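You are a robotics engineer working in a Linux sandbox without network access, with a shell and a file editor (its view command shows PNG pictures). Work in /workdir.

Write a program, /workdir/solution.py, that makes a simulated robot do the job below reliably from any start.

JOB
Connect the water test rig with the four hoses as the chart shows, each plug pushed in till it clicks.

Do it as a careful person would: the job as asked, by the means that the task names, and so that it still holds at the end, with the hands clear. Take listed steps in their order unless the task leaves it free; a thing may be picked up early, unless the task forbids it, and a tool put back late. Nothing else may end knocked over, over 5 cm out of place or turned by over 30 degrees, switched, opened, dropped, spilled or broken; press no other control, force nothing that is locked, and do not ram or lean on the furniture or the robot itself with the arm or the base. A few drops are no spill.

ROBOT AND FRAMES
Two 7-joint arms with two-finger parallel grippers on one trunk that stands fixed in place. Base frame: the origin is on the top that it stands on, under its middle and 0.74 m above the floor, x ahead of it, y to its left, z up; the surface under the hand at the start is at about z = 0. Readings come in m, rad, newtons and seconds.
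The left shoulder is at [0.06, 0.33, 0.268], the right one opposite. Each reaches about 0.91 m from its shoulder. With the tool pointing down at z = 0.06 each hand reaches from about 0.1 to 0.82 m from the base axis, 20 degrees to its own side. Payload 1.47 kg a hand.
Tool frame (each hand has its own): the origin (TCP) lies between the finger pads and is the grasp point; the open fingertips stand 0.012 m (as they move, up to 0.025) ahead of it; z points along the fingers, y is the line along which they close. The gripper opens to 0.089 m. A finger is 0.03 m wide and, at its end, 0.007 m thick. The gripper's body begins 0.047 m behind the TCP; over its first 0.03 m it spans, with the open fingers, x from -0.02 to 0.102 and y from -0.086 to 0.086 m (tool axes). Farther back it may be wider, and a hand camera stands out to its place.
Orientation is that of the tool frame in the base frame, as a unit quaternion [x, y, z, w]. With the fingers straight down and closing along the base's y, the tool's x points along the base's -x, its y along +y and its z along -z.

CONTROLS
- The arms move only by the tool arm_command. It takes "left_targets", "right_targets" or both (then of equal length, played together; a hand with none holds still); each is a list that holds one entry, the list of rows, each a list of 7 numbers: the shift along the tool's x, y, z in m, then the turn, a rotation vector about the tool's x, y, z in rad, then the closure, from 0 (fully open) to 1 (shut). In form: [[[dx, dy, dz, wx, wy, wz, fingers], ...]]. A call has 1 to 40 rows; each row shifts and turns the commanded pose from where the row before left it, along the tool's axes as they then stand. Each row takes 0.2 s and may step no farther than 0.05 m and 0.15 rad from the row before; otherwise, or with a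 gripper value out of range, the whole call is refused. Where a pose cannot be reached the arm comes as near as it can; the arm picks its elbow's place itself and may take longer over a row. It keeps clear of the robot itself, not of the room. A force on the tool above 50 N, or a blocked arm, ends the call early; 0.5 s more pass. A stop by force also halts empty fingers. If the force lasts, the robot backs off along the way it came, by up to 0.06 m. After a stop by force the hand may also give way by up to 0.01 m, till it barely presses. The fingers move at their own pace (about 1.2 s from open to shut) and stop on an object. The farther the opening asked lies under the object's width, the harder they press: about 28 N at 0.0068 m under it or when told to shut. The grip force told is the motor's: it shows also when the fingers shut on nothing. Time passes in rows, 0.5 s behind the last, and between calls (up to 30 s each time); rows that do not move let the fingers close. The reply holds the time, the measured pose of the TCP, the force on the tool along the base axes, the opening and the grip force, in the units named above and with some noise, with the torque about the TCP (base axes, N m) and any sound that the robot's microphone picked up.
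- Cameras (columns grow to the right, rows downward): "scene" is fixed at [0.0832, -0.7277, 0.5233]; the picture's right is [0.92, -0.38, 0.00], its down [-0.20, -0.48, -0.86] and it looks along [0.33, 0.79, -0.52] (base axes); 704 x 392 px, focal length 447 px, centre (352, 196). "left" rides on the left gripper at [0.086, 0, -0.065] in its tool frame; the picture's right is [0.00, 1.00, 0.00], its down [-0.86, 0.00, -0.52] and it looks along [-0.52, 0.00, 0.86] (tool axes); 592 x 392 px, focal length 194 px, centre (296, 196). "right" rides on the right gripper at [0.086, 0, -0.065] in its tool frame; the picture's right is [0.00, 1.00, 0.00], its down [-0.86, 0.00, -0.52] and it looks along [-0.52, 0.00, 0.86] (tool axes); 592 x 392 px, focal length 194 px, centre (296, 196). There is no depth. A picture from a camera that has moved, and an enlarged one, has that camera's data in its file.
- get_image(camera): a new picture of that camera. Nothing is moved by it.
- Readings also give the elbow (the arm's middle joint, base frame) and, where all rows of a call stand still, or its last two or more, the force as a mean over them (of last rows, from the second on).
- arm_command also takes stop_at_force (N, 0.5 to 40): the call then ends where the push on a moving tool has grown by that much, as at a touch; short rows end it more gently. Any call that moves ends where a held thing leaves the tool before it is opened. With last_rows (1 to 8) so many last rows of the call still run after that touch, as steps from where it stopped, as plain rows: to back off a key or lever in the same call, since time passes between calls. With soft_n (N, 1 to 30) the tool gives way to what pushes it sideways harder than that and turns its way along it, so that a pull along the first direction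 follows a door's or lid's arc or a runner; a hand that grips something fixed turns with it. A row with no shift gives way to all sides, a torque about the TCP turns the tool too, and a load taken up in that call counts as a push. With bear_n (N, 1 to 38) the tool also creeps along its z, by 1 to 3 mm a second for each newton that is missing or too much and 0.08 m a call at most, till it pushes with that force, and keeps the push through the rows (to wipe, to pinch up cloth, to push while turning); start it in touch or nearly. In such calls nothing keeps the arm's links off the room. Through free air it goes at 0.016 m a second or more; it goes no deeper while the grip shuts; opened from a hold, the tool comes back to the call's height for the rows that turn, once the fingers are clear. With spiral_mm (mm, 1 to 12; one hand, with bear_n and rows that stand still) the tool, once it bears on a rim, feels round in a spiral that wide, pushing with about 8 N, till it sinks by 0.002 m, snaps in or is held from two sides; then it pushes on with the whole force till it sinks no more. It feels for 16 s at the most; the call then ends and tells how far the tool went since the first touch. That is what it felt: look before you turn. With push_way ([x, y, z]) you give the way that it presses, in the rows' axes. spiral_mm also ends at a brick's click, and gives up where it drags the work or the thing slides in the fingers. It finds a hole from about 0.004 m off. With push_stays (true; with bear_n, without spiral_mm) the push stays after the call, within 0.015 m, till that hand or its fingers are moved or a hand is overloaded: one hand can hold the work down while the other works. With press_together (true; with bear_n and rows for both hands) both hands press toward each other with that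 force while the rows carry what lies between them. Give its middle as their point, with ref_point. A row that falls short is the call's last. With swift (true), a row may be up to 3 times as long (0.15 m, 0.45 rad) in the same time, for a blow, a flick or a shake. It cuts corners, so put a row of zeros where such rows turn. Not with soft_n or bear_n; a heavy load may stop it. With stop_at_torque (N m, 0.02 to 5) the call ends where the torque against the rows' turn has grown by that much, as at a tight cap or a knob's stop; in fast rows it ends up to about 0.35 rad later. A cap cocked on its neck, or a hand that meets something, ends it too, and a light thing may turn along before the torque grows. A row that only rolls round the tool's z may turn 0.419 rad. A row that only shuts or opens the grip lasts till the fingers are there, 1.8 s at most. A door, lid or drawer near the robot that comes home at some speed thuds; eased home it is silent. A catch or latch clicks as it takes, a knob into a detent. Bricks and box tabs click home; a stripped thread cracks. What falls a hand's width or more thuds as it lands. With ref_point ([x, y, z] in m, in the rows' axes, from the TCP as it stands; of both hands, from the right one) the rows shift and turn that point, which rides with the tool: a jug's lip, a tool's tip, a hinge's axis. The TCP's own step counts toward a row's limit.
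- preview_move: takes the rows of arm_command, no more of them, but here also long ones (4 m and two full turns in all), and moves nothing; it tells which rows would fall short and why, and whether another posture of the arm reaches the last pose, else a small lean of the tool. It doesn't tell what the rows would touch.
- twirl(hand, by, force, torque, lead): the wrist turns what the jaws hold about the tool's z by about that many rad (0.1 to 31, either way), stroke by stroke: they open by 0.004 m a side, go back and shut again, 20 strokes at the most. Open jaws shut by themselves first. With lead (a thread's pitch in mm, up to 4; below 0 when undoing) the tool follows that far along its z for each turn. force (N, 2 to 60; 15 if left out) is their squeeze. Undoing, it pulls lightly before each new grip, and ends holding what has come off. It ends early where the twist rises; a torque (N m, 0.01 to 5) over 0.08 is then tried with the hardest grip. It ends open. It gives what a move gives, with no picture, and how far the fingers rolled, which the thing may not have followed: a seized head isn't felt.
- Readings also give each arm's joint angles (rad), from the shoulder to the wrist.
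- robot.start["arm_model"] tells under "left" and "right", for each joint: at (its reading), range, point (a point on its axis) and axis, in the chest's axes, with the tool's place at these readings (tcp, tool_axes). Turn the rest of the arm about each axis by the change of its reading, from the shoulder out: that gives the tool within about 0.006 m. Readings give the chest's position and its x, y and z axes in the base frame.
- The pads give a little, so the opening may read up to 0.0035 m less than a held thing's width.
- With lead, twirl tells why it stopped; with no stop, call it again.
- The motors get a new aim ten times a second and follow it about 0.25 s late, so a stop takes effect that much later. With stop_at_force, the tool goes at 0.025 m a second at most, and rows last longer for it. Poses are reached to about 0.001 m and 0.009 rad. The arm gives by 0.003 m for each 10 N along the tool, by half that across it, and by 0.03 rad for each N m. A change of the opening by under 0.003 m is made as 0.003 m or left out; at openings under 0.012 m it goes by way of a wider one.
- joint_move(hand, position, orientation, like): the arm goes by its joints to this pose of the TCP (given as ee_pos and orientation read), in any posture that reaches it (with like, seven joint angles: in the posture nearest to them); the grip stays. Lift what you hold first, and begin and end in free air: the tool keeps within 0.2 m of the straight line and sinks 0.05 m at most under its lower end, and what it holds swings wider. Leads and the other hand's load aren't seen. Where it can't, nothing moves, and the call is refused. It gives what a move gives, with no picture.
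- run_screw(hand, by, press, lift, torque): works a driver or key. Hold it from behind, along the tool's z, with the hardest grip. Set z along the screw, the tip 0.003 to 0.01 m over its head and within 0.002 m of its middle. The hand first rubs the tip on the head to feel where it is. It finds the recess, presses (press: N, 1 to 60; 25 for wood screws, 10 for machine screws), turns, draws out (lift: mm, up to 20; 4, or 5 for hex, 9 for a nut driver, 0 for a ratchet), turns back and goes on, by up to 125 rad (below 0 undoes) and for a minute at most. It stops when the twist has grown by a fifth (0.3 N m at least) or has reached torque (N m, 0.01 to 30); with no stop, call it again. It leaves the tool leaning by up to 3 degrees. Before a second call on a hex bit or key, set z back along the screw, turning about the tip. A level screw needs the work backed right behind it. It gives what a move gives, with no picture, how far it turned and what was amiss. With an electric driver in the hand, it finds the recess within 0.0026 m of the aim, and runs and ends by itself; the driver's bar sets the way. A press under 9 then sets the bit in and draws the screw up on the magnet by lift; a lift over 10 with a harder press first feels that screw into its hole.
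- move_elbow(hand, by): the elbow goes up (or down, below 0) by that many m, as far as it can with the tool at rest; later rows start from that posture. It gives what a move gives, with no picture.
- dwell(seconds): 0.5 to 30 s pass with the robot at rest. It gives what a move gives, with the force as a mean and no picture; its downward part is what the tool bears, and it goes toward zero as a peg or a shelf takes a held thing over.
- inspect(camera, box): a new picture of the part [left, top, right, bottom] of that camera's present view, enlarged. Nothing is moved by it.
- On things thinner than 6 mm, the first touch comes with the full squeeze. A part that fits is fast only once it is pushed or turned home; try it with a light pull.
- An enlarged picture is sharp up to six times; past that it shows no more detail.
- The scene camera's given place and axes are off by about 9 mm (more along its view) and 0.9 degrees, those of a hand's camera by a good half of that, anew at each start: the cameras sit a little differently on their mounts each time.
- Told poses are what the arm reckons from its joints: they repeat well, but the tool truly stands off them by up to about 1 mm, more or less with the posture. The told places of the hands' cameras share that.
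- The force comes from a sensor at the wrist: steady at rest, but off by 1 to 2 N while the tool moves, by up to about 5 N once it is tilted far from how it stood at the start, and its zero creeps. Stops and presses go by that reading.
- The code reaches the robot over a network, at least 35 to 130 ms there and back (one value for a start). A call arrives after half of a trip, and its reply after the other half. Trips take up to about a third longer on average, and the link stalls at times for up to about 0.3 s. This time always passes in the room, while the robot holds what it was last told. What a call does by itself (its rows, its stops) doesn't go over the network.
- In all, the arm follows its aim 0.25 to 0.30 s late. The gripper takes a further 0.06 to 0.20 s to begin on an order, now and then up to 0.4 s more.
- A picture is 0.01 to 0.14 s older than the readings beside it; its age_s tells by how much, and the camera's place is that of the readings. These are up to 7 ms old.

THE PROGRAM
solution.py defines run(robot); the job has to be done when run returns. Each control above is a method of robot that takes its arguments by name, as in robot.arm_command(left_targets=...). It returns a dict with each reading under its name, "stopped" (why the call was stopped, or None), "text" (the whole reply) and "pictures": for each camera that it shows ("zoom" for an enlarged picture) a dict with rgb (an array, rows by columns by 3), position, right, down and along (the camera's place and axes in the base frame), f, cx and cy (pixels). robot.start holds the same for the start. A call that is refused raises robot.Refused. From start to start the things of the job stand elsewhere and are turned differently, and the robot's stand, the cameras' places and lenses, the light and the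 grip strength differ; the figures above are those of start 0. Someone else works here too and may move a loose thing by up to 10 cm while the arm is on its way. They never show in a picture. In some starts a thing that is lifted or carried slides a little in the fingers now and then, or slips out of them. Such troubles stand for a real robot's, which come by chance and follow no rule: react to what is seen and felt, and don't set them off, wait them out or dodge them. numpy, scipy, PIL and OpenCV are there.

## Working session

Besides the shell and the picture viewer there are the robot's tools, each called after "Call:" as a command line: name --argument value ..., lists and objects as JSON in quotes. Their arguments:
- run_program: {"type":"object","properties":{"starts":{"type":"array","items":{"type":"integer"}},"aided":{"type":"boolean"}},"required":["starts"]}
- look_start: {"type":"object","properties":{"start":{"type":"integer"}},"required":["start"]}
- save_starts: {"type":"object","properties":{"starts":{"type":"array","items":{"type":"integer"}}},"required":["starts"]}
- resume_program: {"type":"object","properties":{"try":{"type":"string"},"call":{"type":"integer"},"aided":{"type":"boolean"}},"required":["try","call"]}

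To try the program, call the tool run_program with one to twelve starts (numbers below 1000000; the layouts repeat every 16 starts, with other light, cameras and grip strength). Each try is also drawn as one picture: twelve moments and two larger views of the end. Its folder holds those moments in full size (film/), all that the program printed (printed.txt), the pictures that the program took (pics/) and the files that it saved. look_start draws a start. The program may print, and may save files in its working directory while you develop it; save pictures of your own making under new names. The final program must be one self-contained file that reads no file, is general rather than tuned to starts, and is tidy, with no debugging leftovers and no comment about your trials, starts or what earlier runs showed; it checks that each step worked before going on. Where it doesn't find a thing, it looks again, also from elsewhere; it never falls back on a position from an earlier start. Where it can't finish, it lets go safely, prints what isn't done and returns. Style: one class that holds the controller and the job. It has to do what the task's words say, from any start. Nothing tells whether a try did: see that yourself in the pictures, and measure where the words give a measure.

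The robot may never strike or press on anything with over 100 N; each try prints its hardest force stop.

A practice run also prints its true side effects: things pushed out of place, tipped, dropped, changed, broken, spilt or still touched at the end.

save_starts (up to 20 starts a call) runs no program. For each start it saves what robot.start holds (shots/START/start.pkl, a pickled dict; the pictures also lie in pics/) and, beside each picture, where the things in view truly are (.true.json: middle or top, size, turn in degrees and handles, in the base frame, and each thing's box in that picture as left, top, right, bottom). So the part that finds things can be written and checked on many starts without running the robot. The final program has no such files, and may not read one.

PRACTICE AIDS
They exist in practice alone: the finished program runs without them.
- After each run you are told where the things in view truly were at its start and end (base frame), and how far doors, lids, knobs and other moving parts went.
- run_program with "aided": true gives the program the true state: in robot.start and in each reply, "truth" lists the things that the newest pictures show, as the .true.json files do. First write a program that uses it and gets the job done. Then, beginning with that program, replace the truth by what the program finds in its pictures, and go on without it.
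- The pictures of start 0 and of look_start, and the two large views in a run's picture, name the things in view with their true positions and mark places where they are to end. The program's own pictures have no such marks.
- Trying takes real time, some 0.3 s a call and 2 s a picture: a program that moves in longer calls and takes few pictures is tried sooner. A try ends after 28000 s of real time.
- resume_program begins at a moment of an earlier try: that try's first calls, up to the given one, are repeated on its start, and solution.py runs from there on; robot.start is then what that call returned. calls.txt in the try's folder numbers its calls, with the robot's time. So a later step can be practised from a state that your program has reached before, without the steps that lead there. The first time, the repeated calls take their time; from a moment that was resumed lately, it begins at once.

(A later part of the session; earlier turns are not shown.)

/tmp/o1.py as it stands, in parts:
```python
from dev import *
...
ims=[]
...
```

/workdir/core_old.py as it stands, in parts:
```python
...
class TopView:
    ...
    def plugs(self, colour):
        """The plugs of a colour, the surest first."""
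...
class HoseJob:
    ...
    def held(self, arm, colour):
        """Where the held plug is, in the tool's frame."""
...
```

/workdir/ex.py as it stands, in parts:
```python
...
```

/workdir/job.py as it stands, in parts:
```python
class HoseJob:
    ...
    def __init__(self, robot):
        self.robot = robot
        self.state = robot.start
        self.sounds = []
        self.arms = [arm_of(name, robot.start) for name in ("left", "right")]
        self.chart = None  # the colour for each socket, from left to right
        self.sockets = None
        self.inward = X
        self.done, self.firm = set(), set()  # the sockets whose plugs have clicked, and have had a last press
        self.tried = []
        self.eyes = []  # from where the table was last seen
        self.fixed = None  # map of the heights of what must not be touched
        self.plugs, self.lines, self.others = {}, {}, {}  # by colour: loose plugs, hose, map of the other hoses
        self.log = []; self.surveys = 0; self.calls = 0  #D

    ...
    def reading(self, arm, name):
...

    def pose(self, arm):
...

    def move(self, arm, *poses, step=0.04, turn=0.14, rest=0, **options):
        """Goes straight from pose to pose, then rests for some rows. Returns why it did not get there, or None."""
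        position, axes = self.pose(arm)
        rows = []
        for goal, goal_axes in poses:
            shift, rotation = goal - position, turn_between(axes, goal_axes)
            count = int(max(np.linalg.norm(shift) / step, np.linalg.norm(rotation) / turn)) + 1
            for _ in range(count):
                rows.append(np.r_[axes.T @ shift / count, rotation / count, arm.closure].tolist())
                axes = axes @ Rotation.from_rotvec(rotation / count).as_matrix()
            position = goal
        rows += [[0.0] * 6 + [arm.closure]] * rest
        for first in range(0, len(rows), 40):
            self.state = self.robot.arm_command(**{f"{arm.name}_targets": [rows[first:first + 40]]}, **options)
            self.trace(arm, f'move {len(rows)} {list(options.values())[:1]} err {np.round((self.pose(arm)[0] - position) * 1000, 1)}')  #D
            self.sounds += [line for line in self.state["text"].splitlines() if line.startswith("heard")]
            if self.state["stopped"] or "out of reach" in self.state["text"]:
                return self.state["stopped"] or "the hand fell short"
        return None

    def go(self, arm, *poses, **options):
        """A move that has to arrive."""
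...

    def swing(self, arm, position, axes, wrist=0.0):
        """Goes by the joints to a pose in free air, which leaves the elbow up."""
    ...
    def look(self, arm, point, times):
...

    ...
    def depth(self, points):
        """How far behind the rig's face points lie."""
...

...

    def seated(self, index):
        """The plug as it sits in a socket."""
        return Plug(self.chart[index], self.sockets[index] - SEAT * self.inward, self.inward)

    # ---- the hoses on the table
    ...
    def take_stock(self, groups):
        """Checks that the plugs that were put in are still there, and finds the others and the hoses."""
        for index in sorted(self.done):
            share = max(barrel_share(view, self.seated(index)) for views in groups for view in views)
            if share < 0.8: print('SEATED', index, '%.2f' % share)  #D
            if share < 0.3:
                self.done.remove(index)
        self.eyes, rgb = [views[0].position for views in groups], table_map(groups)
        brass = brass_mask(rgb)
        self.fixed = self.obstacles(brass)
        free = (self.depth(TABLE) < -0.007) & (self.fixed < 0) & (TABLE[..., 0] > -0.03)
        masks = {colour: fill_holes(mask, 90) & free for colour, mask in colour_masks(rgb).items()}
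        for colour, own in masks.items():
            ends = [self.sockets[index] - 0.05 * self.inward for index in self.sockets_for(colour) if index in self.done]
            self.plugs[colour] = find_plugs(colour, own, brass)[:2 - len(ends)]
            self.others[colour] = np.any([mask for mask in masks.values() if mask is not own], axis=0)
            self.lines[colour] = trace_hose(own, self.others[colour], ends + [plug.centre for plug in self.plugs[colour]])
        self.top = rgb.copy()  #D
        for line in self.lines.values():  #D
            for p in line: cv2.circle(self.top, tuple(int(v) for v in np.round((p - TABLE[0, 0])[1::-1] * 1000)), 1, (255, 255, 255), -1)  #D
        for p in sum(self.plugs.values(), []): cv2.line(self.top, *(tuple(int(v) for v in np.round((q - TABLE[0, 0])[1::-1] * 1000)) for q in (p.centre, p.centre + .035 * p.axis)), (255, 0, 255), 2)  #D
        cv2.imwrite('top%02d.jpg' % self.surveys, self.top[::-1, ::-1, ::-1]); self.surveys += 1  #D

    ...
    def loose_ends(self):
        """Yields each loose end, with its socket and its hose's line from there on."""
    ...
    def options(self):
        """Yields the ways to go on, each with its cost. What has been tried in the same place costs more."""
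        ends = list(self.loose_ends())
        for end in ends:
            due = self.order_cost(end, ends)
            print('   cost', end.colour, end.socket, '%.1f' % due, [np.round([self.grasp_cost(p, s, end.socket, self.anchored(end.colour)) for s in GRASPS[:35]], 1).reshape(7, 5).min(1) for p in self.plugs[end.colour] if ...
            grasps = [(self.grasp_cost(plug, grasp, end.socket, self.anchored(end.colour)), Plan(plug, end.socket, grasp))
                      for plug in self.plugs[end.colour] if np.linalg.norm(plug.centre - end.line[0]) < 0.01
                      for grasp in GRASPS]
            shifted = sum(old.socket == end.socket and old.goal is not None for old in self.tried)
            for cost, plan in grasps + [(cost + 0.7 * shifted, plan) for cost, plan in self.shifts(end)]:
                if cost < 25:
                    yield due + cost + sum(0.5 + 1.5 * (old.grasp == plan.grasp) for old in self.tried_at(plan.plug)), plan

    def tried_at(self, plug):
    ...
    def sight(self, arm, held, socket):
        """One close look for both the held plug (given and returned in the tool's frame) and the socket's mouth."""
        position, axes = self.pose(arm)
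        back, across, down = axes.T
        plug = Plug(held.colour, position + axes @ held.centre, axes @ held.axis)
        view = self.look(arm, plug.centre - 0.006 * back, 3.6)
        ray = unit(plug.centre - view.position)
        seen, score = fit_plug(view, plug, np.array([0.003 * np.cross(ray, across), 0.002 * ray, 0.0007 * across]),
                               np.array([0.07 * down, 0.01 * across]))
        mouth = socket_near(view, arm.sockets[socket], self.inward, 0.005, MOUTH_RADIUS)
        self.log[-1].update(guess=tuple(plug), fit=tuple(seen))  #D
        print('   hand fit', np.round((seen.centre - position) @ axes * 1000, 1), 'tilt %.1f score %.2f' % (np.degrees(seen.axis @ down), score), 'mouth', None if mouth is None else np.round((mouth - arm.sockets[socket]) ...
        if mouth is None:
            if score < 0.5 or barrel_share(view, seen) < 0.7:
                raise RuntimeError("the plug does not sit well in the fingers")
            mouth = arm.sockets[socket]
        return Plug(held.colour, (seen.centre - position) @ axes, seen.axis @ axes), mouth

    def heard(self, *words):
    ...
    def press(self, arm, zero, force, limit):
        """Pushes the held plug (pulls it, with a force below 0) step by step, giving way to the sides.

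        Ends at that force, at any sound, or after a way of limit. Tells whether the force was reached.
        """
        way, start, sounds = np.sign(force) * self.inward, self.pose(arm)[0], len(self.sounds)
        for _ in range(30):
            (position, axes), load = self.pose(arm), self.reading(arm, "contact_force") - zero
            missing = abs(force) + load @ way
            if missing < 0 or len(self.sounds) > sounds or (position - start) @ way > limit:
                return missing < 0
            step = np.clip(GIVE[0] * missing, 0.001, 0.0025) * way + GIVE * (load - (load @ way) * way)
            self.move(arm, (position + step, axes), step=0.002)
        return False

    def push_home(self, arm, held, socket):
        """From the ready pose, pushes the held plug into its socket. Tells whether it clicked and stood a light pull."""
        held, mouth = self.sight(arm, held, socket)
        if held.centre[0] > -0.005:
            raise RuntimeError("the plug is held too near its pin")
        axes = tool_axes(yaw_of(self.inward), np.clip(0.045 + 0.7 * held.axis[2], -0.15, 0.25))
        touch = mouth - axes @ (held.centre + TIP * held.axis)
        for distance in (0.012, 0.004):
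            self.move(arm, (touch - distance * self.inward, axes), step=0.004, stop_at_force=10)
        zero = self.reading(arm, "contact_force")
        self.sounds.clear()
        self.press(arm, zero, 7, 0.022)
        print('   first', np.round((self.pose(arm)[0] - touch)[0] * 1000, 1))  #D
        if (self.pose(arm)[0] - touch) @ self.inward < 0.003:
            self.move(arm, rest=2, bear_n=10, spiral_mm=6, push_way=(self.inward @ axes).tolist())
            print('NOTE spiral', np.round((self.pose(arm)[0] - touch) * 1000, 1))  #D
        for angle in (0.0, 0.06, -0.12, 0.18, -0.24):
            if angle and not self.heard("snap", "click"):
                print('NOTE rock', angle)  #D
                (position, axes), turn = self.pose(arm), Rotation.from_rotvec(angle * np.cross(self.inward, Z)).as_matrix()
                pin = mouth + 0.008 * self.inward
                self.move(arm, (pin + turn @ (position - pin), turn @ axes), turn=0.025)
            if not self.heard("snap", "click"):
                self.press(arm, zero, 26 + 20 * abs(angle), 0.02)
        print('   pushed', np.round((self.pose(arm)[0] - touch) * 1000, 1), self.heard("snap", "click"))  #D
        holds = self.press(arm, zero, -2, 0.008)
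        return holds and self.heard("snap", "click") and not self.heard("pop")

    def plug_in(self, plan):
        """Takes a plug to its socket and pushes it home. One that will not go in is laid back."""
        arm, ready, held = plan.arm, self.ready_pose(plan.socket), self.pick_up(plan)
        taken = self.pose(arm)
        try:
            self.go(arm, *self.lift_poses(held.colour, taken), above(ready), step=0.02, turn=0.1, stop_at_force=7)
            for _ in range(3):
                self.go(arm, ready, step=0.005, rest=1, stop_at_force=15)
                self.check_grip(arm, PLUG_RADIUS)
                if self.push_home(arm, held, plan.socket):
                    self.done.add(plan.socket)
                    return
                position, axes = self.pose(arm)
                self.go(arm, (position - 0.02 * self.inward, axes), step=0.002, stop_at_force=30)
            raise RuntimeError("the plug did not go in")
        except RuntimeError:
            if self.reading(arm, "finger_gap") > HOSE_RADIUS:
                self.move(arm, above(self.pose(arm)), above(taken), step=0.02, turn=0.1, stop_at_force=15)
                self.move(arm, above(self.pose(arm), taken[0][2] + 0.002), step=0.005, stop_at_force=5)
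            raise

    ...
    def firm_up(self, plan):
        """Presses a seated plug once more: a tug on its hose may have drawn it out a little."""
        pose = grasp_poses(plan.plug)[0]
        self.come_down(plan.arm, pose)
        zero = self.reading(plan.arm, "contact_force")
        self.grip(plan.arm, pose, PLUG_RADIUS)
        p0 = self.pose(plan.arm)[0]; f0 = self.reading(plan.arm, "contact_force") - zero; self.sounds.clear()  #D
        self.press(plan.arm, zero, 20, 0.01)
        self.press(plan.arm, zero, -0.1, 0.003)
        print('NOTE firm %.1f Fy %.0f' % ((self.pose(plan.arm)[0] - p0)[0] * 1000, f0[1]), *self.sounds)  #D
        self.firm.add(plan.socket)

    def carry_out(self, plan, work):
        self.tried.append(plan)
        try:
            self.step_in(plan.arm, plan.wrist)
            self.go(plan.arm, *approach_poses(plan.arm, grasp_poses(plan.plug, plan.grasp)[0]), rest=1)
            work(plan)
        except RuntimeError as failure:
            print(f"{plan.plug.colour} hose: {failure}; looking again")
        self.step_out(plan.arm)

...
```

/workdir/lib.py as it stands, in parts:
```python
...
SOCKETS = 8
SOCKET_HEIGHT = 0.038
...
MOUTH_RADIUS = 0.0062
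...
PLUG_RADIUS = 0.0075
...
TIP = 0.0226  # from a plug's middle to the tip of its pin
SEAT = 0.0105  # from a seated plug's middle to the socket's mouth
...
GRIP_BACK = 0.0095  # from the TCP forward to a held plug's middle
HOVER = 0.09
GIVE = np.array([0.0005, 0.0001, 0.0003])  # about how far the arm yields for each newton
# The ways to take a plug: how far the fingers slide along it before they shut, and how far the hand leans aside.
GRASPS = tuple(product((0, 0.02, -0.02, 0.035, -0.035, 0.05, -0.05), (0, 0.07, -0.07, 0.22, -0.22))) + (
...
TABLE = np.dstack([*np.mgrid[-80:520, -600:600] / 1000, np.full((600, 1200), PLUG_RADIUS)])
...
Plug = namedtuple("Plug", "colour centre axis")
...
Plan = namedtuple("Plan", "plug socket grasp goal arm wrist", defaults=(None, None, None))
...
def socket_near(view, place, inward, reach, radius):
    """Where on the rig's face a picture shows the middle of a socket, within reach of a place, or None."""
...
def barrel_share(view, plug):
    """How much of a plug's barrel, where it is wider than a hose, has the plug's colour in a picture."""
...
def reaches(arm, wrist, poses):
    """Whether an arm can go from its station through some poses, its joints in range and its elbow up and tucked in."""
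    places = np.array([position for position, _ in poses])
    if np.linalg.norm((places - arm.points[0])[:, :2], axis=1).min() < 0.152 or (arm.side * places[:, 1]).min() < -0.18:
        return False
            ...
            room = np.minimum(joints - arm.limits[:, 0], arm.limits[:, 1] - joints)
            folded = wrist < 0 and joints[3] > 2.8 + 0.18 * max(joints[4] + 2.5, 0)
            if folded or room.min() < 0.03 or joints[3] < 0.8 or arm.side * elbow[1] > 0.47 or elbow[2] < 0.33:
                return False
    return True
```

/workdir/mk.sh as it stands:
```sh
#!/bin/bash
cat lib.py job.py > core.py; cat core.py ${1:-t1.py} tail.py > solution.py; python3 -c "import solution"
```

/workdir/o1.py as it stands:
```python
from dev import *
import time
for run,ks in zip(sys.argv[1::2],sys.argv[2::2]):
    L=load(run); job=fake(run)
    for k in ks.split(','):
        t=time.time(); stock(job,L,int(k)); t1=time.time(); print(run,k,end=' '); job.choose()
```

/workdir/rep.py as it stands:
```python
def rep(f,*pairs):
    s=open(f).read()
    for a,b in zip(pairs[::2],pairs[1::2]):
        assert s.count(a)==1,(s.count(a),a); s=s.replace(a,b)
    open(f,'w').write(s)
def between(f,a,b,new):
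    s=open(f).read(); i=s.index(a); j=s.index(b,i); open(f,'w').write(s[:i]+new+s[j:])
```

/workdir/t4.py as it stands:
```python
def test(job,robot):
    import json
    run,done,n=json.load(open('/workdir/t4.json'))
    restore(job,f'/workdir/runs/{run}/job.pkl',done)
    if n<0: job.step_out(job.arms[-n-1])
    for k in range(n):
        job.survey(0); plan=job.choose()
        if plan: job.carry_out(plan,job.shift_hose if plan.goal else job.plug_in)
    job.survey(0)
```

```bash
cd /workdir && cat > e.py <<'E'
from rep import *
rep('lib.py','''            folded = wrist < 0 and joints[3] > 2.8 + 0.18 * max(joints[4] + 2.5, 0)
            if folded or room.min() < 0.03 or joints[3] < 0.8 or arm.side * elbow[1] > 0.47 or elbow[2] < 0.33:
''','''            fold = 2.8 + 0.18 * max(joints[4] + 2.5, 0) if wrist < 0 else 3.39 - 0.45 * abs(joints[2])
            if room.min() < 0.03 or not 0.8 < joints[3] < fold or arm.side * elbow[1] > ELBOW_OUT or elbow[2] < 0.33:
''','''HOVER = 0.09
''','''HOVER = 0.09
ELBOW_OUT = 0.47  # how far to its side an elbow may go
''')
rep('job.py',
'''        mouth = socket_near(view, arm.sockets[socket], self.inward, 0.005, MOUTH_RADIUS)
''','''        mouth = socket_near(self.look(arm, arm.sockets[socket], 3.6), arm.sockets[socket], self.inward, 0.005, MOUTH_RADIUS)
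''','''"""One close look for both the held plug''','''"""From one standpoint, finds both the held plug''',
'''        if mouth is None:
            if score < 0.5 or barrel_share(view, seen) < 0.7:
                raise RuntimeError("the plug does not sit well in the fingers")
            mouth = arm.sockets[socket]
        return Plug(held.colour, (seen.centre - position) @ axes, seen.axis @ axes), mouth
''','''        held = Plug(held.colour, (seen.centre - position) @ axes, seen.axis @ axes)
        if score < 0.46 or held.centre[0] > -0.005:
            raise RuntimeError("the plug does not sit well in the fingers")
        return held, arm.sockets[socket] if mouth is None else mouth
''','''        if held.centre[0] > -0.005:
            raise RuntimeError("the plug is held too near its pin")
''','',
'''            self.move(arm, (position + step, axes), step=0.002)
''','''            self.move(arm, (position + step, axes), step=0.002)
            if self.reading(arm, "finger_gap") < PLUG_RADIUS:
                raise RuntimeError("the plug slipped out of the fingers")
''',
'''        self.tried = []
''','''        self.stuck = []  # the sockets in which a plug hangs without having clicked
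        self.tried = []
''',
'''        for index in sorted(self.done):
            share = max(barrel_share(view, self.seated(index)) for views in groups for view in views)
            if share < 0.8: print('SEATED', index, '%.2f' % share)  #D
            if share < 0.3:
                self.done.remove(index)
''','''        shares = [max(barrel_share(view, self.seated(index)) for view in sum(groups, [])) for index in range(SOCKETS)]
        for index in self.done:  #D
            if shares[index] < 0.8: print('SEATED', index, '%.2f' % shares[index])  #D
        self.done = {index for index in self.done if shares[index] > 0.4}
        self.stuck = [index for index in range(SOCKETS) if shares[index] > 0.65 and index not in self.done]
''',
'''        self.top = rgb.copy()  #D
''','''        plugs = np.any([np.linalg.norm(TABLE - plug.centre, axis=-1) < 0.014 for plug in sum(self.plugs.values(), [])], axis=0)
        self.others = {colour: mask * (1 + 3 * plugs) for colour, mask in self.others.items()}
        self.top = rgb.copy()  #D
''',
'''        ends = list(self.loose_ends())
''','''        for socket in self.stuck:
            plug = self.seated(socket, 0.005)
            yield 5.0 * len(self.tried_at(plug)) - 1, Plan(plug, socket, (0, 0))
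        ends = list(self.loose_ends())
''','''    def seated(self, index):
        """The plug as it sits in a socket."""
        return Plug(self.chart[index], self.sockets[index] - SEAT * self.inward, self.inward)
''','''    def seated(self, index, short=0.0):
        """The plug as it sits in a socket, or some way short of that."""
        return Plug(self.chart[index], self.sockets[index] - (SEAT + short) * self.inward, self.inward)
''',
'''        taken = self.pose(arm)
''','''        if self.pose(arm)[0][2] > SOCKET_HEIGHT + 0.008 and self.depth(self.pose(arm)[0]) > -TIP - GRIP_BACK:
            self.draw_back(arm)
        taken = self.pose(arm)
''','''                position, axes = self.pose(arm)
                self.go(arm, (position - 0.02 * self.inward, axes), step=0.002, stop_at_force=30)
''','''                self.draw_back(arm)
''','''    def plug_in(self, plan):
''','''    def draw_back(self, arm):
        """Draws the held plug's pin straight out of a socket."""
        position, axes = self.pose(arm)
        self.go(arm, (position - 0.02 * self.inward, axes), step=0.002, stop_at_force=30)

    def plug_in(self, plan):
''',
'''        self.press(plan.arm, zero, 20, 0.01)
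''','''        self.press(plan.arm, zero, 24, 0.014)
        if not self.press(plan.arm, zero, -2, 0.014) or self.heard("pop"):
            self.done.remove(plan.socket)
            raise RuntimeError("the plug has come loose")
        self.press(plan.arm, zero, 12, 0.01)
''',
'''        p0 = self.pose(plan.arm)[0]; f0 = self.reading(plan.arm, "contact_force") - zero; self.sounds.clear()  #D
''','''        p0 = self.pose(plan.arm)[0]; f0 = self.reading(plan.arm, "contact_force") - zero  #D
        self.sounds.clear()
''',
'''            work(plan)
''','''            if plan.arm.side * self.reading(plan.arm, "elbow")[1] > ELBOW_OUT + 0.01:
                self.swing(plan.arm, plan.arm.station[0] + 0.05 * Z, plan.arm.station[1])
                raise RuntimeError("the elbow swung out too far")
            work(plan)
''')
E
python3 e.py; ./mk.sh; python3 ex.py 032_start61 8 28 50 | cut -c1-150;  python3 o1.py 032_start57 3,5 032_start58 6 | grep PLAN
```

```text
433 657.7 r move 2 [] err [-1.7 . -.4] [.3497 -.0322 .0553] F [-13.7 .6 1.7] gap .0148
434 658.7 r move 2 [] err [ 1.7 -.2 -.4] [.3539 -.0323 .0553] F [-10.3 .5 1.1] gap .0148 ['heard: snap']
pushed [12.7 -. .3] True
435 659.8 r move 2 [] err [ 2.5 -.1 -.2] [.3539 -.0323 .0553] F [-4.8 .5 -2.7] gap .0148
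436 660.8 r move 2 [] err [2.4 . .8] [.3538 -.0322 .0552] F [-2.2 .0 -3.3] gap .0148
437 662.1 r move 2 [] err [ 2. -. 1.] [.3537 -.0322 .0551] F [2.2 -.8 -3.4] gap .0148
438 663.5 r move 1 [] err [. .2 .1] [.3537 -.032 .0552] F [.1 -.5 .4] gap .0252
439 674.2 r move 14 [5] err [-.9 -.3 .2] [.1891 -.1103 .1202] F [.2 -.2 .3] gap .0252
440 676.2 l swing [.3256 .1897 .3598] F [.3 .4 .3] gap .0884
444 678.9 r swing [.3255 -.1904 .36] F [.1 -.3 .1] gap .0252
445 680.7 r move 1 [] err [-.2 .1 -.1] [.3253 -.1903 .3599] F [.1 -.4 .4] gap .0884
449 684.7 r swing [.3 -.38 .3594] F [.1 -.5 .4] gap .0884
450 686.6 l move 1 [] err [ . . -.1] [.3256 .1897 .3596] F [.3 .4 .2] gap .0208
451 688.6 l swing [.19 .1101 .1201] F [.3 .6 .3] gap .0208
452 690.7 l move 7 [] err [-.6 .8 .4] [.3555 .2726 .0904] F [.6 .2 .4] gap .0208
453 691.5 l move 1 [] err [-.2 -.4 -.2] [.3559 .2714 .0947] F [.2 .2 .2] gap .0208
454 694.3 l move 11 [6] err [ .3 .6 -.5] [.3564 .2724 .0504] F [.4 .6 .2] gap .0208
455 695.2 l move 1 [6] err [-.7 -.4 .6] [.3554 .2714 .0515] F [.4 .7 .3] gap .0208
down [-.7 -.4 .6]
456 696.4 l move 1 [] err [ .1 .7 -.5] [.3555 .2721 .051] F [.2 3.3 .5] gap .0144
457 697.4 l move 2 [] err [-2.4 -.2 -.1] [.3556 .2722 .051] F [-7.2 2.5 5.0] gap .0144
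458 698.5 l move 2 [] err [-2.3 -.1 -1.2] [.3558 .2723 .0512] F [-10.5 1.6 4.7] gap .0144
PLAN blue [273 176 98] socket 0  lean-0.30 Lf cost 12.6 call 0
PLAN yellow [360 -188 0] socket 6   R cost -1.0 call 0
PLAN red [200 -192 -92] socket 7  lean0.07 Rf cost 12.7 call 0
```

```bash
cd /workdir && echo '["032_start57",[5,7],1]' > t4.json && ./mk.sh t4.py
```

```text
(no output)
```

Call:
resume_program --try "032_start57" --call 285

```text
start 57: the program ran to its end; ended at 477 s after 56 calls; force stops 0; side effects: none; picture: runs/034_start57/film.png
truly, at the start (base frame, m): blue hose middle [0.308, -0.046, 0.004]; blue hose plug middle [0.273, 0.176, 0.008], turned -169.0 degrees; blue hose plug middle [0.344, -0.268, 0.008], turned 14.0 degrees; green hose middle [0.19, 0.055, 0.006]; green hose plug middle [0.176, 0.277, 0.007], turned 178.0 degrees; green hose plug middle [0.253, -0.158, 0.007], turned -149.0 degrees; yellow hose middle [0.328, 0.072, 0.004]; yellow hose plug middle [0.308, 0.295, 0.008], turned -173.0 degrees; yellow hose plug middle [0.347, -0.152, 0.008], turned 10.0 degrees; red hose middle [0.216, 0.033, 0.004]; red hose plug middle [0.255, 0.253, 0.008], turned -4.0 degrees; red hose plug middle [0.159, -0.184, 0.008], turned -5.0 degrees; hose chart middle [0.603, -0.06, 0.133], turned -86.0 degrees; blue button middle [0.243, -0.37, 0.019], turned -90.0 degrees; display module middle [0.307, -0.397, 0.015], turned -90.0 degrees; red button middle [0.243, -0.415, 0.019], turned -90.0 degrees
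truly, at the end (base frame, m): blue hose middle [0.272, -0.049, 0.006]; blue hose plug middle [0.27, 0.171, 0.008], turned 163.0 degrees; blue hose plug middle [0.334, -0.262, 0.008], turned -157.0 degrees; green hose middle [0.245, -0.102, 0.012]; green hose plug middle [0.212, 0.12, 0.008], turned -175.0 degrees; green hose plug middle [0.289, -0.322, 0.008], turned -164.0 degrees; yellow hose middle [0.27, -0.024, 0.014]; yellow hose plug middle [0.255, 0.196, 0.009], turned 119.0 degrees; yellow hose plug middle [0.365, -0.188, 0.037], turned -80.0 degrees; red hose middle [0.252, -0.183, 0.019]; red hose plug middle [0.365, -0.108, 0.038], turned 90.0 degrees; red hose plug middle [0.365, -0.258, 0.038], turned -112.0 degrees; blue button middle [0.243, -0.37, 0.019], turned -90.0 degrees; display module middle [0.307, -0.397, 0.015], turned -90.0 degrees; hose chart middle [0.603, -0.06, 0.133], turned -86.0 degrees; red button middle [0.243, -0.415, 0.019], turned -90.0 degrees
```

```bash
cd /workdir && ./mk.sh; sed -i "s/'hardest press of base, trunk or arm so far: 78 N'//" runs/034_start57/trace.txt; python3 ex.py 034_start57 0 0 48 | cut -c1-150 | grep -v "move [12] \[\] err"
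```

```text
yellow [360 -188 0] socket 6 R cost -1.0 call 10
11 418.1 l swing [.3002 .3802 .3595] F [.8 -.5 .2] gap .0884 []
13 421.9 r swing [.1903 -.1105 .12] F [.0 .5 -.5] gap .0209 []
14 424.7 r move 7 [] err [-.3 1.9 .3] [.3506 -.1862 .0903] F [.0 .5 -.3] gap .0209 []
table fit [-3.7 .8 -. ] yaw -2.6 tilt 5.2 score .67
17 428.9 r move 12 [6] err [-.3 .5 -.1] [.3469 -.1864 .0501] F [.1 .4 -.4] gap .0209 []
18 429.7 r move 1 [6] err [-. .7 -.6] [.3472 -.1862 .0496] F [.1 .3 -.4] gap .0209 []
down [-. .7 -.6]
20 433.9 r move 11 [30] err [ .5 -.2 -.5] [.3276 -.1867 .0496] F [.2 .1 -.3] gap .0144 []
21 436.3 r move 4 [7] err [-.4 .3 .1] [.3214 -.1879 .0901] F [.1 .8 -.8] gap .0144 []
22 438.5 r move 8 [15] err [ .2 -.4 .2] [.322 -.1886 .0563] F [.1 .3 -.4] gap .0144 []
hand fit [-12.3 .5 15.9] tilt -8.1 score .71 mouth None
25 440.1 r move 3 [10] err [ .1 .1 -.3] [.3303 -.1884 .0519] F [.1 -.1 -.7] gap .0144 []
26 441.1 r move 2 [10] err [ .1 .6 -. ] [.3383 -.1879 .0522] F [.1 .4 -.6] gap .0144 []
first 6.3
pushed [12.8 .2 .9] True
47 471.1 r move 14 [5] err [-.1 .8 -.5] [.1899 -.1092 .1195] F [-.2 .4 -.2] gap .0252 []
48 473.1 l swing [.326 .1898 .3602] F [.1 .0 .4] gap .0884 []
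52 475.3 r swing [.3254 -.1897 .3596] F [.0 .1 -.2] gap .0252 []
```

Call:
run_program --starts '[48,50,51,53,54,59,62,63,65,73,74,71]'

```text
start 48: the program ran to its end; ended at 1098 s after 745 calls; force stops 0; side effects: none; picture: runs/035_start48/film.png
truly, at the start (base frame, m): blue hose middle [0.28, 0.11, 0.004]; blue hose plug middle [0.279, 0.334, 0.008], turned -175.0 degrees; blue hose plug middle [0.255, -0.113, 0.008], turned -9.0 degrees; green hose middle [0.174, -0.066, 0.004]; green hose plug middle [0.174, 0.158, 0.008], turned -179.0 degrees; green hose plug middle [0.173, -0.291, 0.008], turned 179.0 degrees; yellow hose middle [0.31, -0.027, 0.004]; yellow hose plug middle [0.323, 0.197, 0.008], turned 180.0 degrees; yellow hose plug middle [0.295, -0.251, 0.008], turned 10.0 degrees; red hose middle [0.239, -0.05, 0.004]; red hose plug middle [0.241, 0.175, 0.008], turned -8.0 degrees; red hose plug middle [0.238, -0.275, 0.008], turned 13.0 degrees; hose chart middle [0.6, -0.044, 0.133], turned -85.0 degrees; blue button middle [0.243, -0.37, 0.019], turned -90.0 degrees; display module middle [0.307, -0.397, 0.015], turned -90.0 degrees
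truly, at the end (base frame, m): blue hose middle [0.263, 0.149, 0.019]; blue hose plug middle [0.365, 0.272, 0.038], turned 176.0 degrees; blue hose plug middle [0.365, 0.028, 0.038], turned -98.0 degrees; green hose middle [0.258, 0.078, 0.02]; green hose plug middle [0.365, 0.188, 0.038], turned 129.0 degrees; green hose plug middle [0.365, -0.032, 0.038], turned -98.0 degrees; yellow hose middle [0.274, -0.044, 0.019]; yellow hose plug middle [0.365, 0.102, 0.038], turned 94.0 degrees; yellow hose plug middle [0.365, -0.188, 0.038], turned -169.0 degrees; red hose middle [0.252, -0.183, 0.019]; red hose plug middle [0.365, -0.108, 0.038], turned 96.0 degrees; red hose plug middle [0.365, -0.258, 0.038], turned -130.0 degrees; hose chart middle [0.6, -0.044, 0.133], turned -85.0 degrees; blue button middle [0.243, -0.37, 0.019], turned -90.0 degrees; display module middle [0.307, -0.397, 0.015], turned -90.0 degrees; red button middle [0.243, -0.415, 0.019], turned -90.0 degrees

start 50: the program ran to its end; ended at 1135 s after 764 calls; force stops 0; side effects: none; picture: runs/035_start50/film.png
truly, at the start (base frame, m): blue hose middle [0.295, -0.076, 0.004]; blue hose plug middle [0.264, 0.146, 0.008], turned -168.0 degrees; blue hose plug middle [0.326, -0.299, 0.008], turned 16.0 degrees; green hose middle [0.193, -0.054, 0.006]; green hose plug middle [0.133, 0.162, 0.007], turned -165.0 degrees; green hose plug middle [0.252, -0.271, 0.007], turned -165.0 degrees; yellow hose middle [0.341, 0.08, 0.004]; yellow hose plug middle [0.343, 0.304, 0.008], turned 177.0 degrees; yellow hose plug middle [0.352, -0.145, 0.008], turned 18.0 degrees; red hose middle [0.202, 0.001, 0.004]; red hose plug middle [0.217, 0.224, 0.008], turned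 2.0 degrees; red hose plug middle [0.162, -0.219, 0.008], turned 1.0 degrees; hose chart middle [0.61, 0.01, 0.133], turned -86.0 degrees; blue button middle [0.243, -0.37, 0.019], turned -90.0 degrees; display module middle [0.307, -0.397, 0.015], turned -90.0 degrees; red button middle [0.243, -0.415, 0.019], turned -90.0 degrees
truly, at the end (base frame, m): blue hose middle [0.263, 0.15, 0.018]; blue hose plug middle [0.365, 0.272, 0.038], turned -120.0 degrees; blue hose plug middle [0.365, 0.028, 0.037], turned -97.0 degrees; green hose middle [0.257, 0.078, 0.024]; green hose plug middle [0.365, 0.188, 0.038], turned 90.0 degrees; green hose plug middle [0.365, -0.032, 0.038], turned -90.0 degrees; yellow hose middle [0.273, -0.044, 0.024]; yellow hose plug middle [0.365, 0.102, 0.038], turned -90.0 degrees; yellow hose plug middle [0.365, -0.188, 0.038], turned 93.0 degrees; red hose middle [0.252, -0.183, 0.02]; red hose plug middle [0.365, -0.108, 0.038], turned 92.0 degrees; red hose plug middle [0.365, -0.258, 0.038], turned -96.0 degrees; blue button middle [0.243, -0.37, 0.019], turned -90.0 degrees; hose chart middle [0.61, 0.01, 0.133], turned -86.0 degrees; display module middle [0.307, -0.397, 0.015], turned -90.0 degrees; red button middle [0.243, -0.415, 0.019], turned -90.0 degrees

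start 51: the program ran to its end; ended at 1117 s after 739 calls; force stops 0; side effects: none; picture: runs/035_start51/film.png
truly, at the start (base frame, m): blue hose middle [0.255, -0.098, 0.004]; blue hose plug middle [0.268, 0.126, 0.008], turned -180.0 degrees; blue hose plug middle [0.242, -0.322, 0.008], turned 2.0 degrees; green hose middle [0.263, 0.065, 0.006]; green hose plug middle [0.286, 0.287, 0.007], turned 171.0 degrees; green hose plug middle [0.278, -0.158, 0.008], turned -149.0 degrees; yellow hose middle [0.336, -0.025, 0.004]; yellow hose plug middle [0.348, 0.199, 0.008], turned 179.0 degrees; yellow hose plug middle [0.323, -0.249, 0.008], turned 1.0 degrees; red hose middle [0.194, -0.009, 0.004]; red hose plug middle [0.171, 0.215, 0.008], turned 1.0 degrees; red hose plug middle [0.214, -0.232, 0.008], turned 7.0 degrees; display module middle [0.307, -0.447, 0.015], turned -90.0 degrees; blue button middle [0.243, -0.42, 0.019], turned -90.0 degrees; hose chart middle [0.603, -0.075, 0.133], turned -94.0 degrees; red button middle [0.243, -0.465, 0.019], turned -90.0 degrees
truly, at the end (base frame, m): blue hose middle [0.27, 0.09, 0.037]; blue hose plug middle [0.365, 0.222, 0.038], turned -112.0 degrees; blue hose plug middle [0.365, -0.022, 0.038], turned 105.0 degrees; green hose middle [0.259, 0.029, 0.024]; green hose plug middle [0.365, 0.138, 0.038], turned -85.0 degrees; green hose plug middle [0.365, -0.082, 0.037], turned 48.0 degrees; yellow hose middle [0.273, -0.095, 0.021]; yellow hose plug middle [0.365, 0.052, 0.038], turned 95.0 degrees; yellow hose plug middle [0.365, -0.238, 0.038], turned 116.0 degrees; red hose middle [0.252, -0.232, 0.019]; red hose plug middle [0.365, -0.158, 0.038], turned 95.0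 degrees; red hose plug middle [0.365, -0.308, 0.038], turned -133.0 degrees; hose chart middle [0.603, -0.075, 0.133], turned -94.0 degrees; blue button middle [0.243, -0.42, 0.019], turned -90.0 degrees

start 53: the program ran to its end; ended at 1155 s after 770 calls; force stops 0; side effects: none; picture: runs/035_start53/film.png
truly, at the start (base frame, m): blue hose middle [0.302, -0.079, 0.004]; blue hose plug middle [0.286, 0.145, 0.008], turned -172.0 degrees; blue hose plug middle [0.32, -0.303, 0.008], turned 12.0 degrees; green hose middle [0.157, -0.014, 0.004]; green hose plug middle [0.189, 0.208, 0.008], turned 173.0 degrees; green hose plug middle [0.123, -0.237, 0.008], turned 170.0 degrees; yellow hose middle [0.296, 0.009, 0.007]; yellow hose plug middle [0.33, 0.23, 0.007], turned -3.0 degrees; yellow hose plug middle [0.239, -0.208, 0.007], turned -18.0 degrees; red hose middle [0.211, -0.031, 0.004]; red hose plug middle [0.24, 0.191, 0.008], turned -13.0 degrees; red hose plug middle [0.18, -0.254, 0.008], turned -3.0 degrees; hose chart middle [0.607, -0.021, 0.133], turned -91.0 degrees; blue button middle [0.243, -0.37, 0.019], turned -90.0 degrees
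truly, at the end (base frame, m): blue hose middle [0.263, 0.15, 0.019]; blue hose plug middle [0.365, 0.272, 0.038], turned 142.0 degrees; blue hose plug middle [0.365, 0.028, 0.038], turned -94.0 degrees; green hose middle [0.258, 0.078, 0.02]; green hose plug middle [0.365, 0.188, 0.038], turned 101.0 degrees; green hose plug middle [0.365, -0.032, 0.037], turned -98.0 degrees; yellow hose middle [0.274, -0.045, 0.02]; yellow hose plug middle [0.365, 0.102, 0.038], turned 93.0 degrees; yellow hose plug middle [0.365, -0.188, 0.038], turned 93.0 degrees; red hose middle [0.252, -0.182, 0.019]; red hose plug middle [0.365, -0.108, 0.038], turned 93.0 degrees; red hose plug middle [0.365, -0.258, 0.038], turned -98.0 degrees; hose chart middle [0.607, -0.021, 0.133], turned -91.0 degrees; blue button middle [0.243, -0.37, 0.019], turned -90.0 degrees; display module middle [0.307, -0.397, 0.015], turned -90.0 degrees; red button middle [0.243, -0.415, 0.019], turned -90.0 degrees

start 54: the program ran to its end; ended at 1070 s after 728 calls; force stops 0; side effects: none; picture: runs/035_start54/film.png
truly, at the start (base frame, m): blue hose middle [0.273, -0.079, 0.004]; blue hose plug middle [0.289, 0.145, 0.008], turned 178.0 degrees; blue hose plug middle [0.257, -0.303, 0.008], turned 1.0 degrees; green hose middle [0.176, 0.079, 0.004]; green hose plug middle [0.156, 0.302, 0.008], turned -174.0 degrees; green hose plug middle [0.195, -0.145, 0.008], turned -176.0 degrees; yellow hose middle [0.315, 0.011, 0.004]; yellow hose plug middle [0.321, 0.235, 0.008], turned -180.0 degrees; yellow hose plug middle [0.309, -0.214, 0.008], turned 4.0 degrees; red hose middle [0.274, 0.16, 0.004]; red hose plug middle [0.317, 0.38, 0.008], turned -39.0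 degrees; red hose plug middle [0.232, -0.061, 0.008], turned -6.0 degrees; hose chart middle [0.605, 0.051, 0.133], turned -84.0 degrees; display module middle [0.307, -0.397, 0.015], turned -90.0 degrees; blue button middle [0.243, -0.37, 0.019], turned -90.0 degrees; panel key rack middle [0.271, -0.415, 0.004], turned -90.0 degrees
truly, at the end (base frame, m): blue hose middle [0.262, 0.149, 0.02]; blue hose plug middle [0.365, 0.272, 0.038], turned 107.0 degrees; blue hose plug middle [0.365, 0.028, 0.038], turned -96.0 degrees; green hose middle [0.258, 0.079, 0.02]; green hose plug middle [0.365, 0.188, 0.038], turned -150.0 degrees; green hose plug middle [0.365, -0.032, 0.038], turned -98.0 degrees; yellow hose middle [0.273, -0.044, 0.019]; yellow hose plug middle [0.365, 0.102, 0.038], turned 92.0 degrees; yellow hose plug middle [0.365, -0.188, 0.038], turned -97.0 degrees; red hose middle [0.252, -0.182, 0.019]; red hose plug middle [0.365, -0.108, 0.038], turned 98.0 degrees; red hose plug middle [0.365, -0.258, 0.038], turned 159.0 degrees; blue button middle [0.243, -0.37, 0.019], turned -90.0 degrees; display module middle [0.307, -0.397, 0.015], turned -90.0 degrees; hose chart middle [0.605, 0.051, 0.133], turned -84.0 degrees; red button middle [0.243, -0.415, 0.019], turned -90.0 degrees

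start 59: the program ran to its end; ended at 1185 s after 768 calls; force stops 0; side effects: none; picture: runs/035_start59/film.png
truly, at the start (base frame, m): blue hose middle [0.301, -0.089, 0.004]; blue hose plug middle [0.278, 0.135, 0.008], turned -172.0 degrees; blue hose plug middle [0.325, -0.312, 0.008], turned 10.0 degrees; green hose middle [0.154, -0.048, 0.004]; green hose plug middle [0.132, -0.271, 0.008], turned 173.0 degrees; yellow hose middle [0.333, -0.014, 0.004]; yellow hose plug middle [0.328, 0.21, 0.008], turned -177.0 degrees; yellow hose plug middle [0.337, -0.239, 0.008], turned 6.0 degrees; red hose middle [0.207, -0.096, 0.004]; red hose plug middle [0.217, 0.128, 0.008], turned -21.0 degrees; red hose plug middle [0.196, -0.32, 0.008], turned 1.0 degrees; hose chart middle [0.592, -0.013, 0.133], turned -89.0 degrees; display module middle [0.307, -0.447, 0.015], turned -90.0 degrees; blue button middle [0.243, -0.42, 0.019], turned -90.0 degrees; panel key rack middle [0.271, -0.465, 0.004], turned -90.0 degrees; red button middle [0.243, -0.465, 0.019], turned -90.0 degrees
truly, at the end (base frame, m): blue hose middle [0.263, 0.102, 0.02]; blue hose plug middle [0.365, 0.222, 0.038], turned 113.0 degrees; blue hose plug middle [0.365, -0.022, 0.038], turned -92.0 degrees; green hose middle [0.258, 0.029, 0.02]; green hose plug middle [0.365, 0.138, 0.038], turned 119.0 degrees; green hose plug middle [0.365, -0.082, 0.038], turned -96.0 degrees; yellow hose middle [0.273, -0.094, 0.02]; yellow hose plug middle [0.365, 0.052, 0.038], turned -96.0 degrees; yellow hose plug middle [0.365, -0.238, 0.038], turned 90.0 degrees; red hose middle [0.252, -0.232, 0.019]; red hose plug middle [0.365, -0.158, 0.038], turned 93.0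 degrees; red hose plug middle [0.365, -0.308, 0.037], turned -97.0 degrees; hose chart middle [0.592, -0.013, 0.133], turned -89.0 degrees; blue button middle [0.243, -0.42, 0.019], turned -90.0 degrees

start 62: the program ran to its end; ended at 1323 s after 831 calls; force stops 0; side effects: none; picture: runs/035_start62/film.png
truly, at the start (base frame, m): blue hose middle [0.274, 0.045, 0.004]; blue hose plug middle [0.259, 0.269, 0.008], turned -174.0 degrees; blue hose plug middle [0.29, -0.179, 0.008], turned 9.0 degrees; green hose middle [0.155, 0.003, 0.004]; green hose plug middle [0.206, 0.221, 0.008], turned 168.0 degrees; green hose plug middle [0.103, -0.216, 0.008], turned 165.0 degrees; yellow hose middle [0.337, 0.019, 0.004]; yellow hose plug middle [0.324, 0.243, 0.008], turned -175.0 degrees; yellow hose plug middle [0.35, -0.206, 0.008], turned 8.0 degrees; red hose middle [0.214, -0.104, 0.005]; red hose plug middle [0.163, 0.114, 0.008], turned 23.0 degrees; red hose plug middle [0.269, -0.322, 0.007], turned 14.0 degrees; hose chart middle [0.596, 0.013, 0.133], turned -90.0 degrees; blue button middle [0.243, -0.42, 0.019], turned -90.0 degrees; display module middle [0.307, -0.447, 0.015], turned -90.0 degrees; red button middle [0.243, -0.465, 0.019], turned -90.0 degrees
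truly, at the end (base frame, m): blue hose middle [0.263, 0.1, 0.018]; blue hose plug middle [0.365, 0.222, 0.038], turned 151.0 degrees; blue hose plug middle [0.365, -0.022, 0.038], turned -94.0 degrees; green hose middle [0.258, 0.028, 0.022]; green hose plug middle [0.365, 0.138, 0.038], turned 128.0 degrees; green hose plug middle [0.365, -0.082, 0.038], turned -101.0 degrees; yellow hose middle [0.273, -0.094, 0.022]; yellow hose plug middle [0.365, 0.052, 0.038], turned 93.0 degrees; yellow hose plug middle [0.365, -0.238, 0.038], turned 93.0 degrees; red hose middle [0.252, -0.232, 0.019]; red hose plug middle [0.365, -0.158, 0.038], turned -94.0 degrees; red hose plug middle [0.365, -0.308, 0.038], turned 96.0 degrees; hose chart middle [0.596, 0.013, 0.133], turned -90.0 degrees; blue button middle [0.243, -0.42, 0.019], turned -90.0 degrees

start 63: the program ran to its end; ended at 1163 s after 753 calls; force stops 0; side effects: none; picture: runs/035_start63/film.png
truly, at the start (base frame, m): blue hose middle [0.286, -0.008, 0.004]; blue hose plug middle [0.277, 0.216, 0.008], turned -175.0 degrees; blue hose plug middle [0.296, -0.233, 0.008], turned 7.0 degrees; green hose middle [0.2, -0.143, 0.004]; green hose plug middle [0.159, 0.077, 0.008], turned -168.0 degrees; green hose plug middle [0.24, -0.364, 0.008], turned -171.0 degrees; yellow hose middle [0.33, 0.057, 0.004]; yellow hose plug middle [0.319, 0.281, 0.008], turned -175.0 degrees; yellow hose plug middle [0.341, -0.167, 0.008], turned 7.0 degrees; red hose middle [0.205, -0.014, 0.004]; red hose plug middle [0.167, 0.207, 0.008], turned 0.0 degrees; red hose plug middle [0.243, -0.236, 0.008], turned 14.0 degrees; hose chart middle [0.6, 0.027, 0.133], turned -88.0 degrees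; display module middle [0.307, -0.447, 0.015], turned -90.0 degrees; blue button middle [0.243, -0.42, 0.019], turned -90.0 degrees; red button middle [0.243, -0.465, 0.019], turned -90.0 degrees
truly, at the end (base frame, m): blue hose middle [0.263, 0.099, 0.019]; blue hose plug middle [0.365, 0.222, 0.038], turned -160.0 degrees; blue hose plug middle [0.365, -0.022, 0.038], turned 94.0 degrees; green hose middle [0.258, 0.028, 0.02]; green hose plug middle [0.365, 0.138, 0.038], turned 157.0 degrees; green hose plug middle [0.365, -0.082, 0.038], turned -96.0 degrees; yellow hose middle [0.274, -0.094, 0.02]; yellow hose plug middle [0.365, 0.052, 0.038], turned -93.0 degrees; yellow hose plug middle [0.365, -0.238, 0.038], turned 94.0 degrees; red hose middle [0.252, -0.232, 0.019]; red hose plug middle [0.365, -0.158, 0.038], turned 116.0 degrees; red hose plug middle [0.365, -0.308, 0.038], turned 105.0 degrees; hose chart middle [0.6, 0.027, 0.133], turned -88.0 degrees

start 65: the program ran to its end; ended at 1042 s after 724 calls; force stops 0; side effects: none; picture: runs/035_start65/film.png
truly, at the start (base frame, m): blue hose middle [0.272, -0.067, 0.004]; blue hose plug middle [0.295, 0.157, 0.008], turned 177.0 degrees; blue hose plug middle [0.249, -0.29, 0.008], turned 10.0 degrees; green hose middle [0.162, -0.013, 0.004]; green hose plug middle [0.198, -0.235, 0.008], turned -172.0 degrees; yellow hose middle [0.342, -0.024, 0.004]; yellow hose plug middle [0.35, 0.2, 0.008], turned 180.0 degrees; yellow hose plug middle [0.333, -0.249, 0.008], turned 2.0 degrees; red hose middle [0.242, 0.012, 0.004]; red hose plug middle [0.239, 0.236, 0.008], turned -22.0 degrees; red hose plug middle [0.243, -0.213, 0.008], turned 86.0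 degrees; hose chart middle [0.62, 0.036, 0.133], turned -91.0 degrees
truly, at the end (base frame, m): blue hose middle [0.263, 0.15, 0.019]; blue hose plug middle [0.365, 0.272, 0.038], turned -160.0 degrees; blue hose plug middle [0.365, 0.028, 0.038], turned -97.0 degrees; green hose middle [0.258, 0.078, 0.02]; green hose plug middle [0.365, 0.188, 0.038], turned 106.0 degrees; green hose plug middle [0.365, -0.032, 0.037], turned -98.0 degrees; yellow hose middle [0.274, -0.044, 0.02]; yellow hose plug middle [0.365, 0.102, 0.038], turned -98.0 degrees; yellow hose plug middle [0.365, -0.188, 0.038], turned 92.0 degrees; red hose middle [0.252, -0.182, 0.019]; red hose plug middle [0.365, -0.108, 0.038], turned 96.0 degrees; red hose plug middle [0.365, -0.258, 0.038], turned -99.0 degrees; blue button middle [0.243, -0.37, 0.019], turned -90.0 degrees; display module middle [0.307, -0.397, 0.015], turned -90.0 degrees; red button middle [0.243, -0.415, 0.019], turned -90.0 degrees; hose chart middle [0.62, 0.036, 0.133], turned -91.0 degrees

start 73: the program ran to its end; ended at 1176 s after 780 calls; force stops 0; side effects: none; picture: runs/035_start73/film.png
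truly, at the start (base frame, m): blue hose middle [0.308, -0.046, 0.004]; blue hose plug middle [0.273, 0.176, 0.008], turned -169.0 degrees; blue hose plug middle [0.344, -0.268, 0.008], turned 14.0 degrees; green hose middle [0.19, 0.055, 0.006]; green hose plug middle [0.176, 0.277, 0.007], turned 178.0 degrees; green hose plug middle [0.253, -0.158, 0.007], turned -149.0 degrees; yellow hose middle [0.328, 0.072, 0.004]; yellow hose plug middle [0.308, 0.295, 0.008], turned -173.0 degrees; yellow hose plug middle [0.347, -0.152, 0.008], turned 10.0 degrees; red hose middle [0.216, 0.033, 0.004]; red hose plug middle [0.255, 0.253, 0.008], turned -4.0 degrees; red hose plug middle [0.159, -0.184, 0.008], turned -5.0 degrees; hose chart middle [0.603, -0.06, 0.133], turned -86.0 degrees; display module middle [0.307, -0.397, 0.015], turned -90.0 degrees; panel key rack middle [0.271, -0.415, 0.004], turned -90.0 degrees; buzzer middle [0.307, -0.46, 0.014], turned -90.0 degrees
truly, at the end (base frame, m): blue hose middle [0.263, 0.15, 0.018]; blue hose plug middle [0.365, 0.272, 0.038], turned 135.0 degrees; blue hose plug middle [0.365, 0.028, 0.037], turned -100.0 degrees; green hose middle [0.258, 0.078, 0.025]; green hose plug middle [0.365, 0.188, 0.038], turned 89.0 degrees; green hose plug middle [0.365, -0.032, 0.038], turned -88.0 degrees; yellow hose middle [0.273, -0.043, 0.023]; yellow hose plug middle [0.365, 0.102, 0.038], turned -90.0 degrees; yellow hose plug middle [0.365, -0.188, 0.038], turned 91.0 degrees; red hose middle [0.252, -0.182, 0.019]; red hose plug middle [0.365, -0.108, 0.038], turned 92.0 degrees; red hose plug middle [0.365, -0.258, 0.038], turned -110.0 degrees; hose chart middle [0.603, -0.06, 0.133], turned -86.0 degrees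; blue button middle [0.243, -0.37, 0.019], turned -90.0 degrees; display module middle [0.307, -0.397, 0.015], turned -90.0 degrees; red button middle [0.243, -0.415, 0.019], turned -90.0 degrees

start 74: the program ran to its end; ended at 1182 s after 805 calls; force stops 0; side effects: none; picture: runs/035_start74/film.png
truly, at the start (base frame, m): blue hose middle [0.239, 0.027, 0.004]; blue hose plug middle [0.24, 0.251, 0.008], turned -178.0 degrees; blue hose plug middle [0.237, -0.198, 0.008], turned 4.0 degrees; green hose middle [0.128, 0.033, 0.004]; green hose plug middle [0.158, 0.255, 0.008], turned 174.0 degrees; green hose plug middle [0.098, -0.19, 0.008], turned 171.0 degrees; yellow hose middle [0.286, 0.004, 0.004]; yellow hose plug middle [0.283, 0.228, 0.008], turned -177.0 degrees; yellow hose plug middle [0.289, -0.221, 0.008], turned 5.0 degrees; red hose middle [0.205, 0.082, 0.004]; red hose plug middle [0.208, 0.306, 0.008], turned -30.0 degrees; red hose plug middle [0.203, -0.143, 0.008], turned 4.0 degrees; hose chart middle [0.547, 0.075, 0.133], turned -89.0 degrees; display module middle [0.257, -0.397, 0.015], turned -90.0 degrees; blue button middle [0.193, -0.37, 0.019], turned -90.0 degrees
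truly, at the end (base frame, m): blue hose middle [0.213, 0.15, 0.018]; blue hose plug middle [0.315, 0.272, 0.038], turned -152.0 degrees; blue hose plug middle [0.315, 0.028, 0.037], turned -102.0 degrees; green hose middle [0.208, 0.078, 0.022]; green hose plug middle [0.315, 0.188, 0.038], turned -129.0 degrees; green hose plug middle [0.315, -0.032, 0.038], turned -98.0 degrees; yellow hose middle [0.223, -0.044, 0.023]; yellow hose plug middle [0.315, 0.102, 0.038], turned -90.0 degrees; yellow hose plug middle [0.315, -0.188, 0.038], turned 93.0 degrees; red hose middle [0.202, -0.183, 0.02]; red hose plug middle [0.315, -0.108, 0.038], turned 90.0 degrees; red hose plug middle [0.315, -0.258, 0.038], turned -112.0 degrees; hose chart middle [0.547, 0.075, 0.133], turned -89.0 degrees; blue button middle [0.193, -0.37, 0.019], turned -90.0 degrees; display module middle [0.257, -0.397, 0.015], turned -90.0 degrees; red button middle [0.193, -0.415, 0.019], turned -90.0 degrees

start 71: the program ran to its end; ended at 1153 s after 766 calls; force stops 0; side effects: none; picture: runs/035_start71/film.png
truly, at the start (base frame, m): blue hose middle [0.282, 0.02, 0.004]; blue hose plug middle [0.277, 0.244, 0.008], turned -176.0 degrees; blue hose plug middle [0.288, -0.205, 0.008], turned 6.0 degrees; green hose middle [0.199, -0.037, 0.004]; green hose plug middle [0.176, 0.186, 0.008], turned -173.0 degrees; green hose plug middle [0.221, -0.261, 0.008], turned -176.0 degrees; yellow hose middle [0.324, 0.067, 0.006]; yellow hose plug middle [0.34, 0.29, 0.008], turned -5.0 degrees; yellow hose plug middle [0.302, -0.157, 0.008], turned -30.0 degrees; red hose middle [0.327, -0.037, 0.006]; red hose plug middle [0.358, 0.182, 0.008], turned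 91.0 degrees; red hose plug middle [0.341, -0.259, 0.008], turned 170.0 degrees; hose chart middle [0.607, 0.087, 0.133], turned -97.0 degrees; display module middle [0.307, -0.397, 0.015], turned -90.0 degrees; panel key rack middle [0.271, -0.415, 0.004], turned -90.0 degrees; buzzer middle [0.307, -0.46, 0.014], turned -90.0 degrees
truly, at the end (base frame, m): blue hose middle [0.263, 0.153, 0.02]; blue hose plug middle [0.365, 0.272, 0.038], turned 107.0 degrees; blue hose plug middle [0.365, 0.028, 0.038], turned -96.0 degrees; green hose middle [0.258, 0.078, 0.02]; green hose plug middle [0.365, 0.188, 0.038], turned 158.0 degrees; green hose plug middle [0.365, -0.032, 0.037], turned -99.0 degrees; yellow hose middle [0.274, -0.045, 0.019]; yellow hose plug middle [0.365, 0.102, 0.038], turned 97.0 degrees; yellow hose plug middle [0.365, -0.188, 0.038], turned 93.0 degrees; red hose middle [0.252, -0.181, 0.019]; red hose plug middle [0.365, -0.108, 0.038], turned 96.0 degrees; red hose plug middle [0.365, -0.258, 0.038], turned 114.0 degrees; hose chart middle [0.607, 0.087, 0.133], turned -97.0 degrees; blue button middle [0.243, -0.37, 0.019], turned -90.0 degrees; display module middle [0.307, -0.397, 0.015], turned -90.0 degrees; red button middle [0.243, -0.415, 0.019], turned -90.0 degrees
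```

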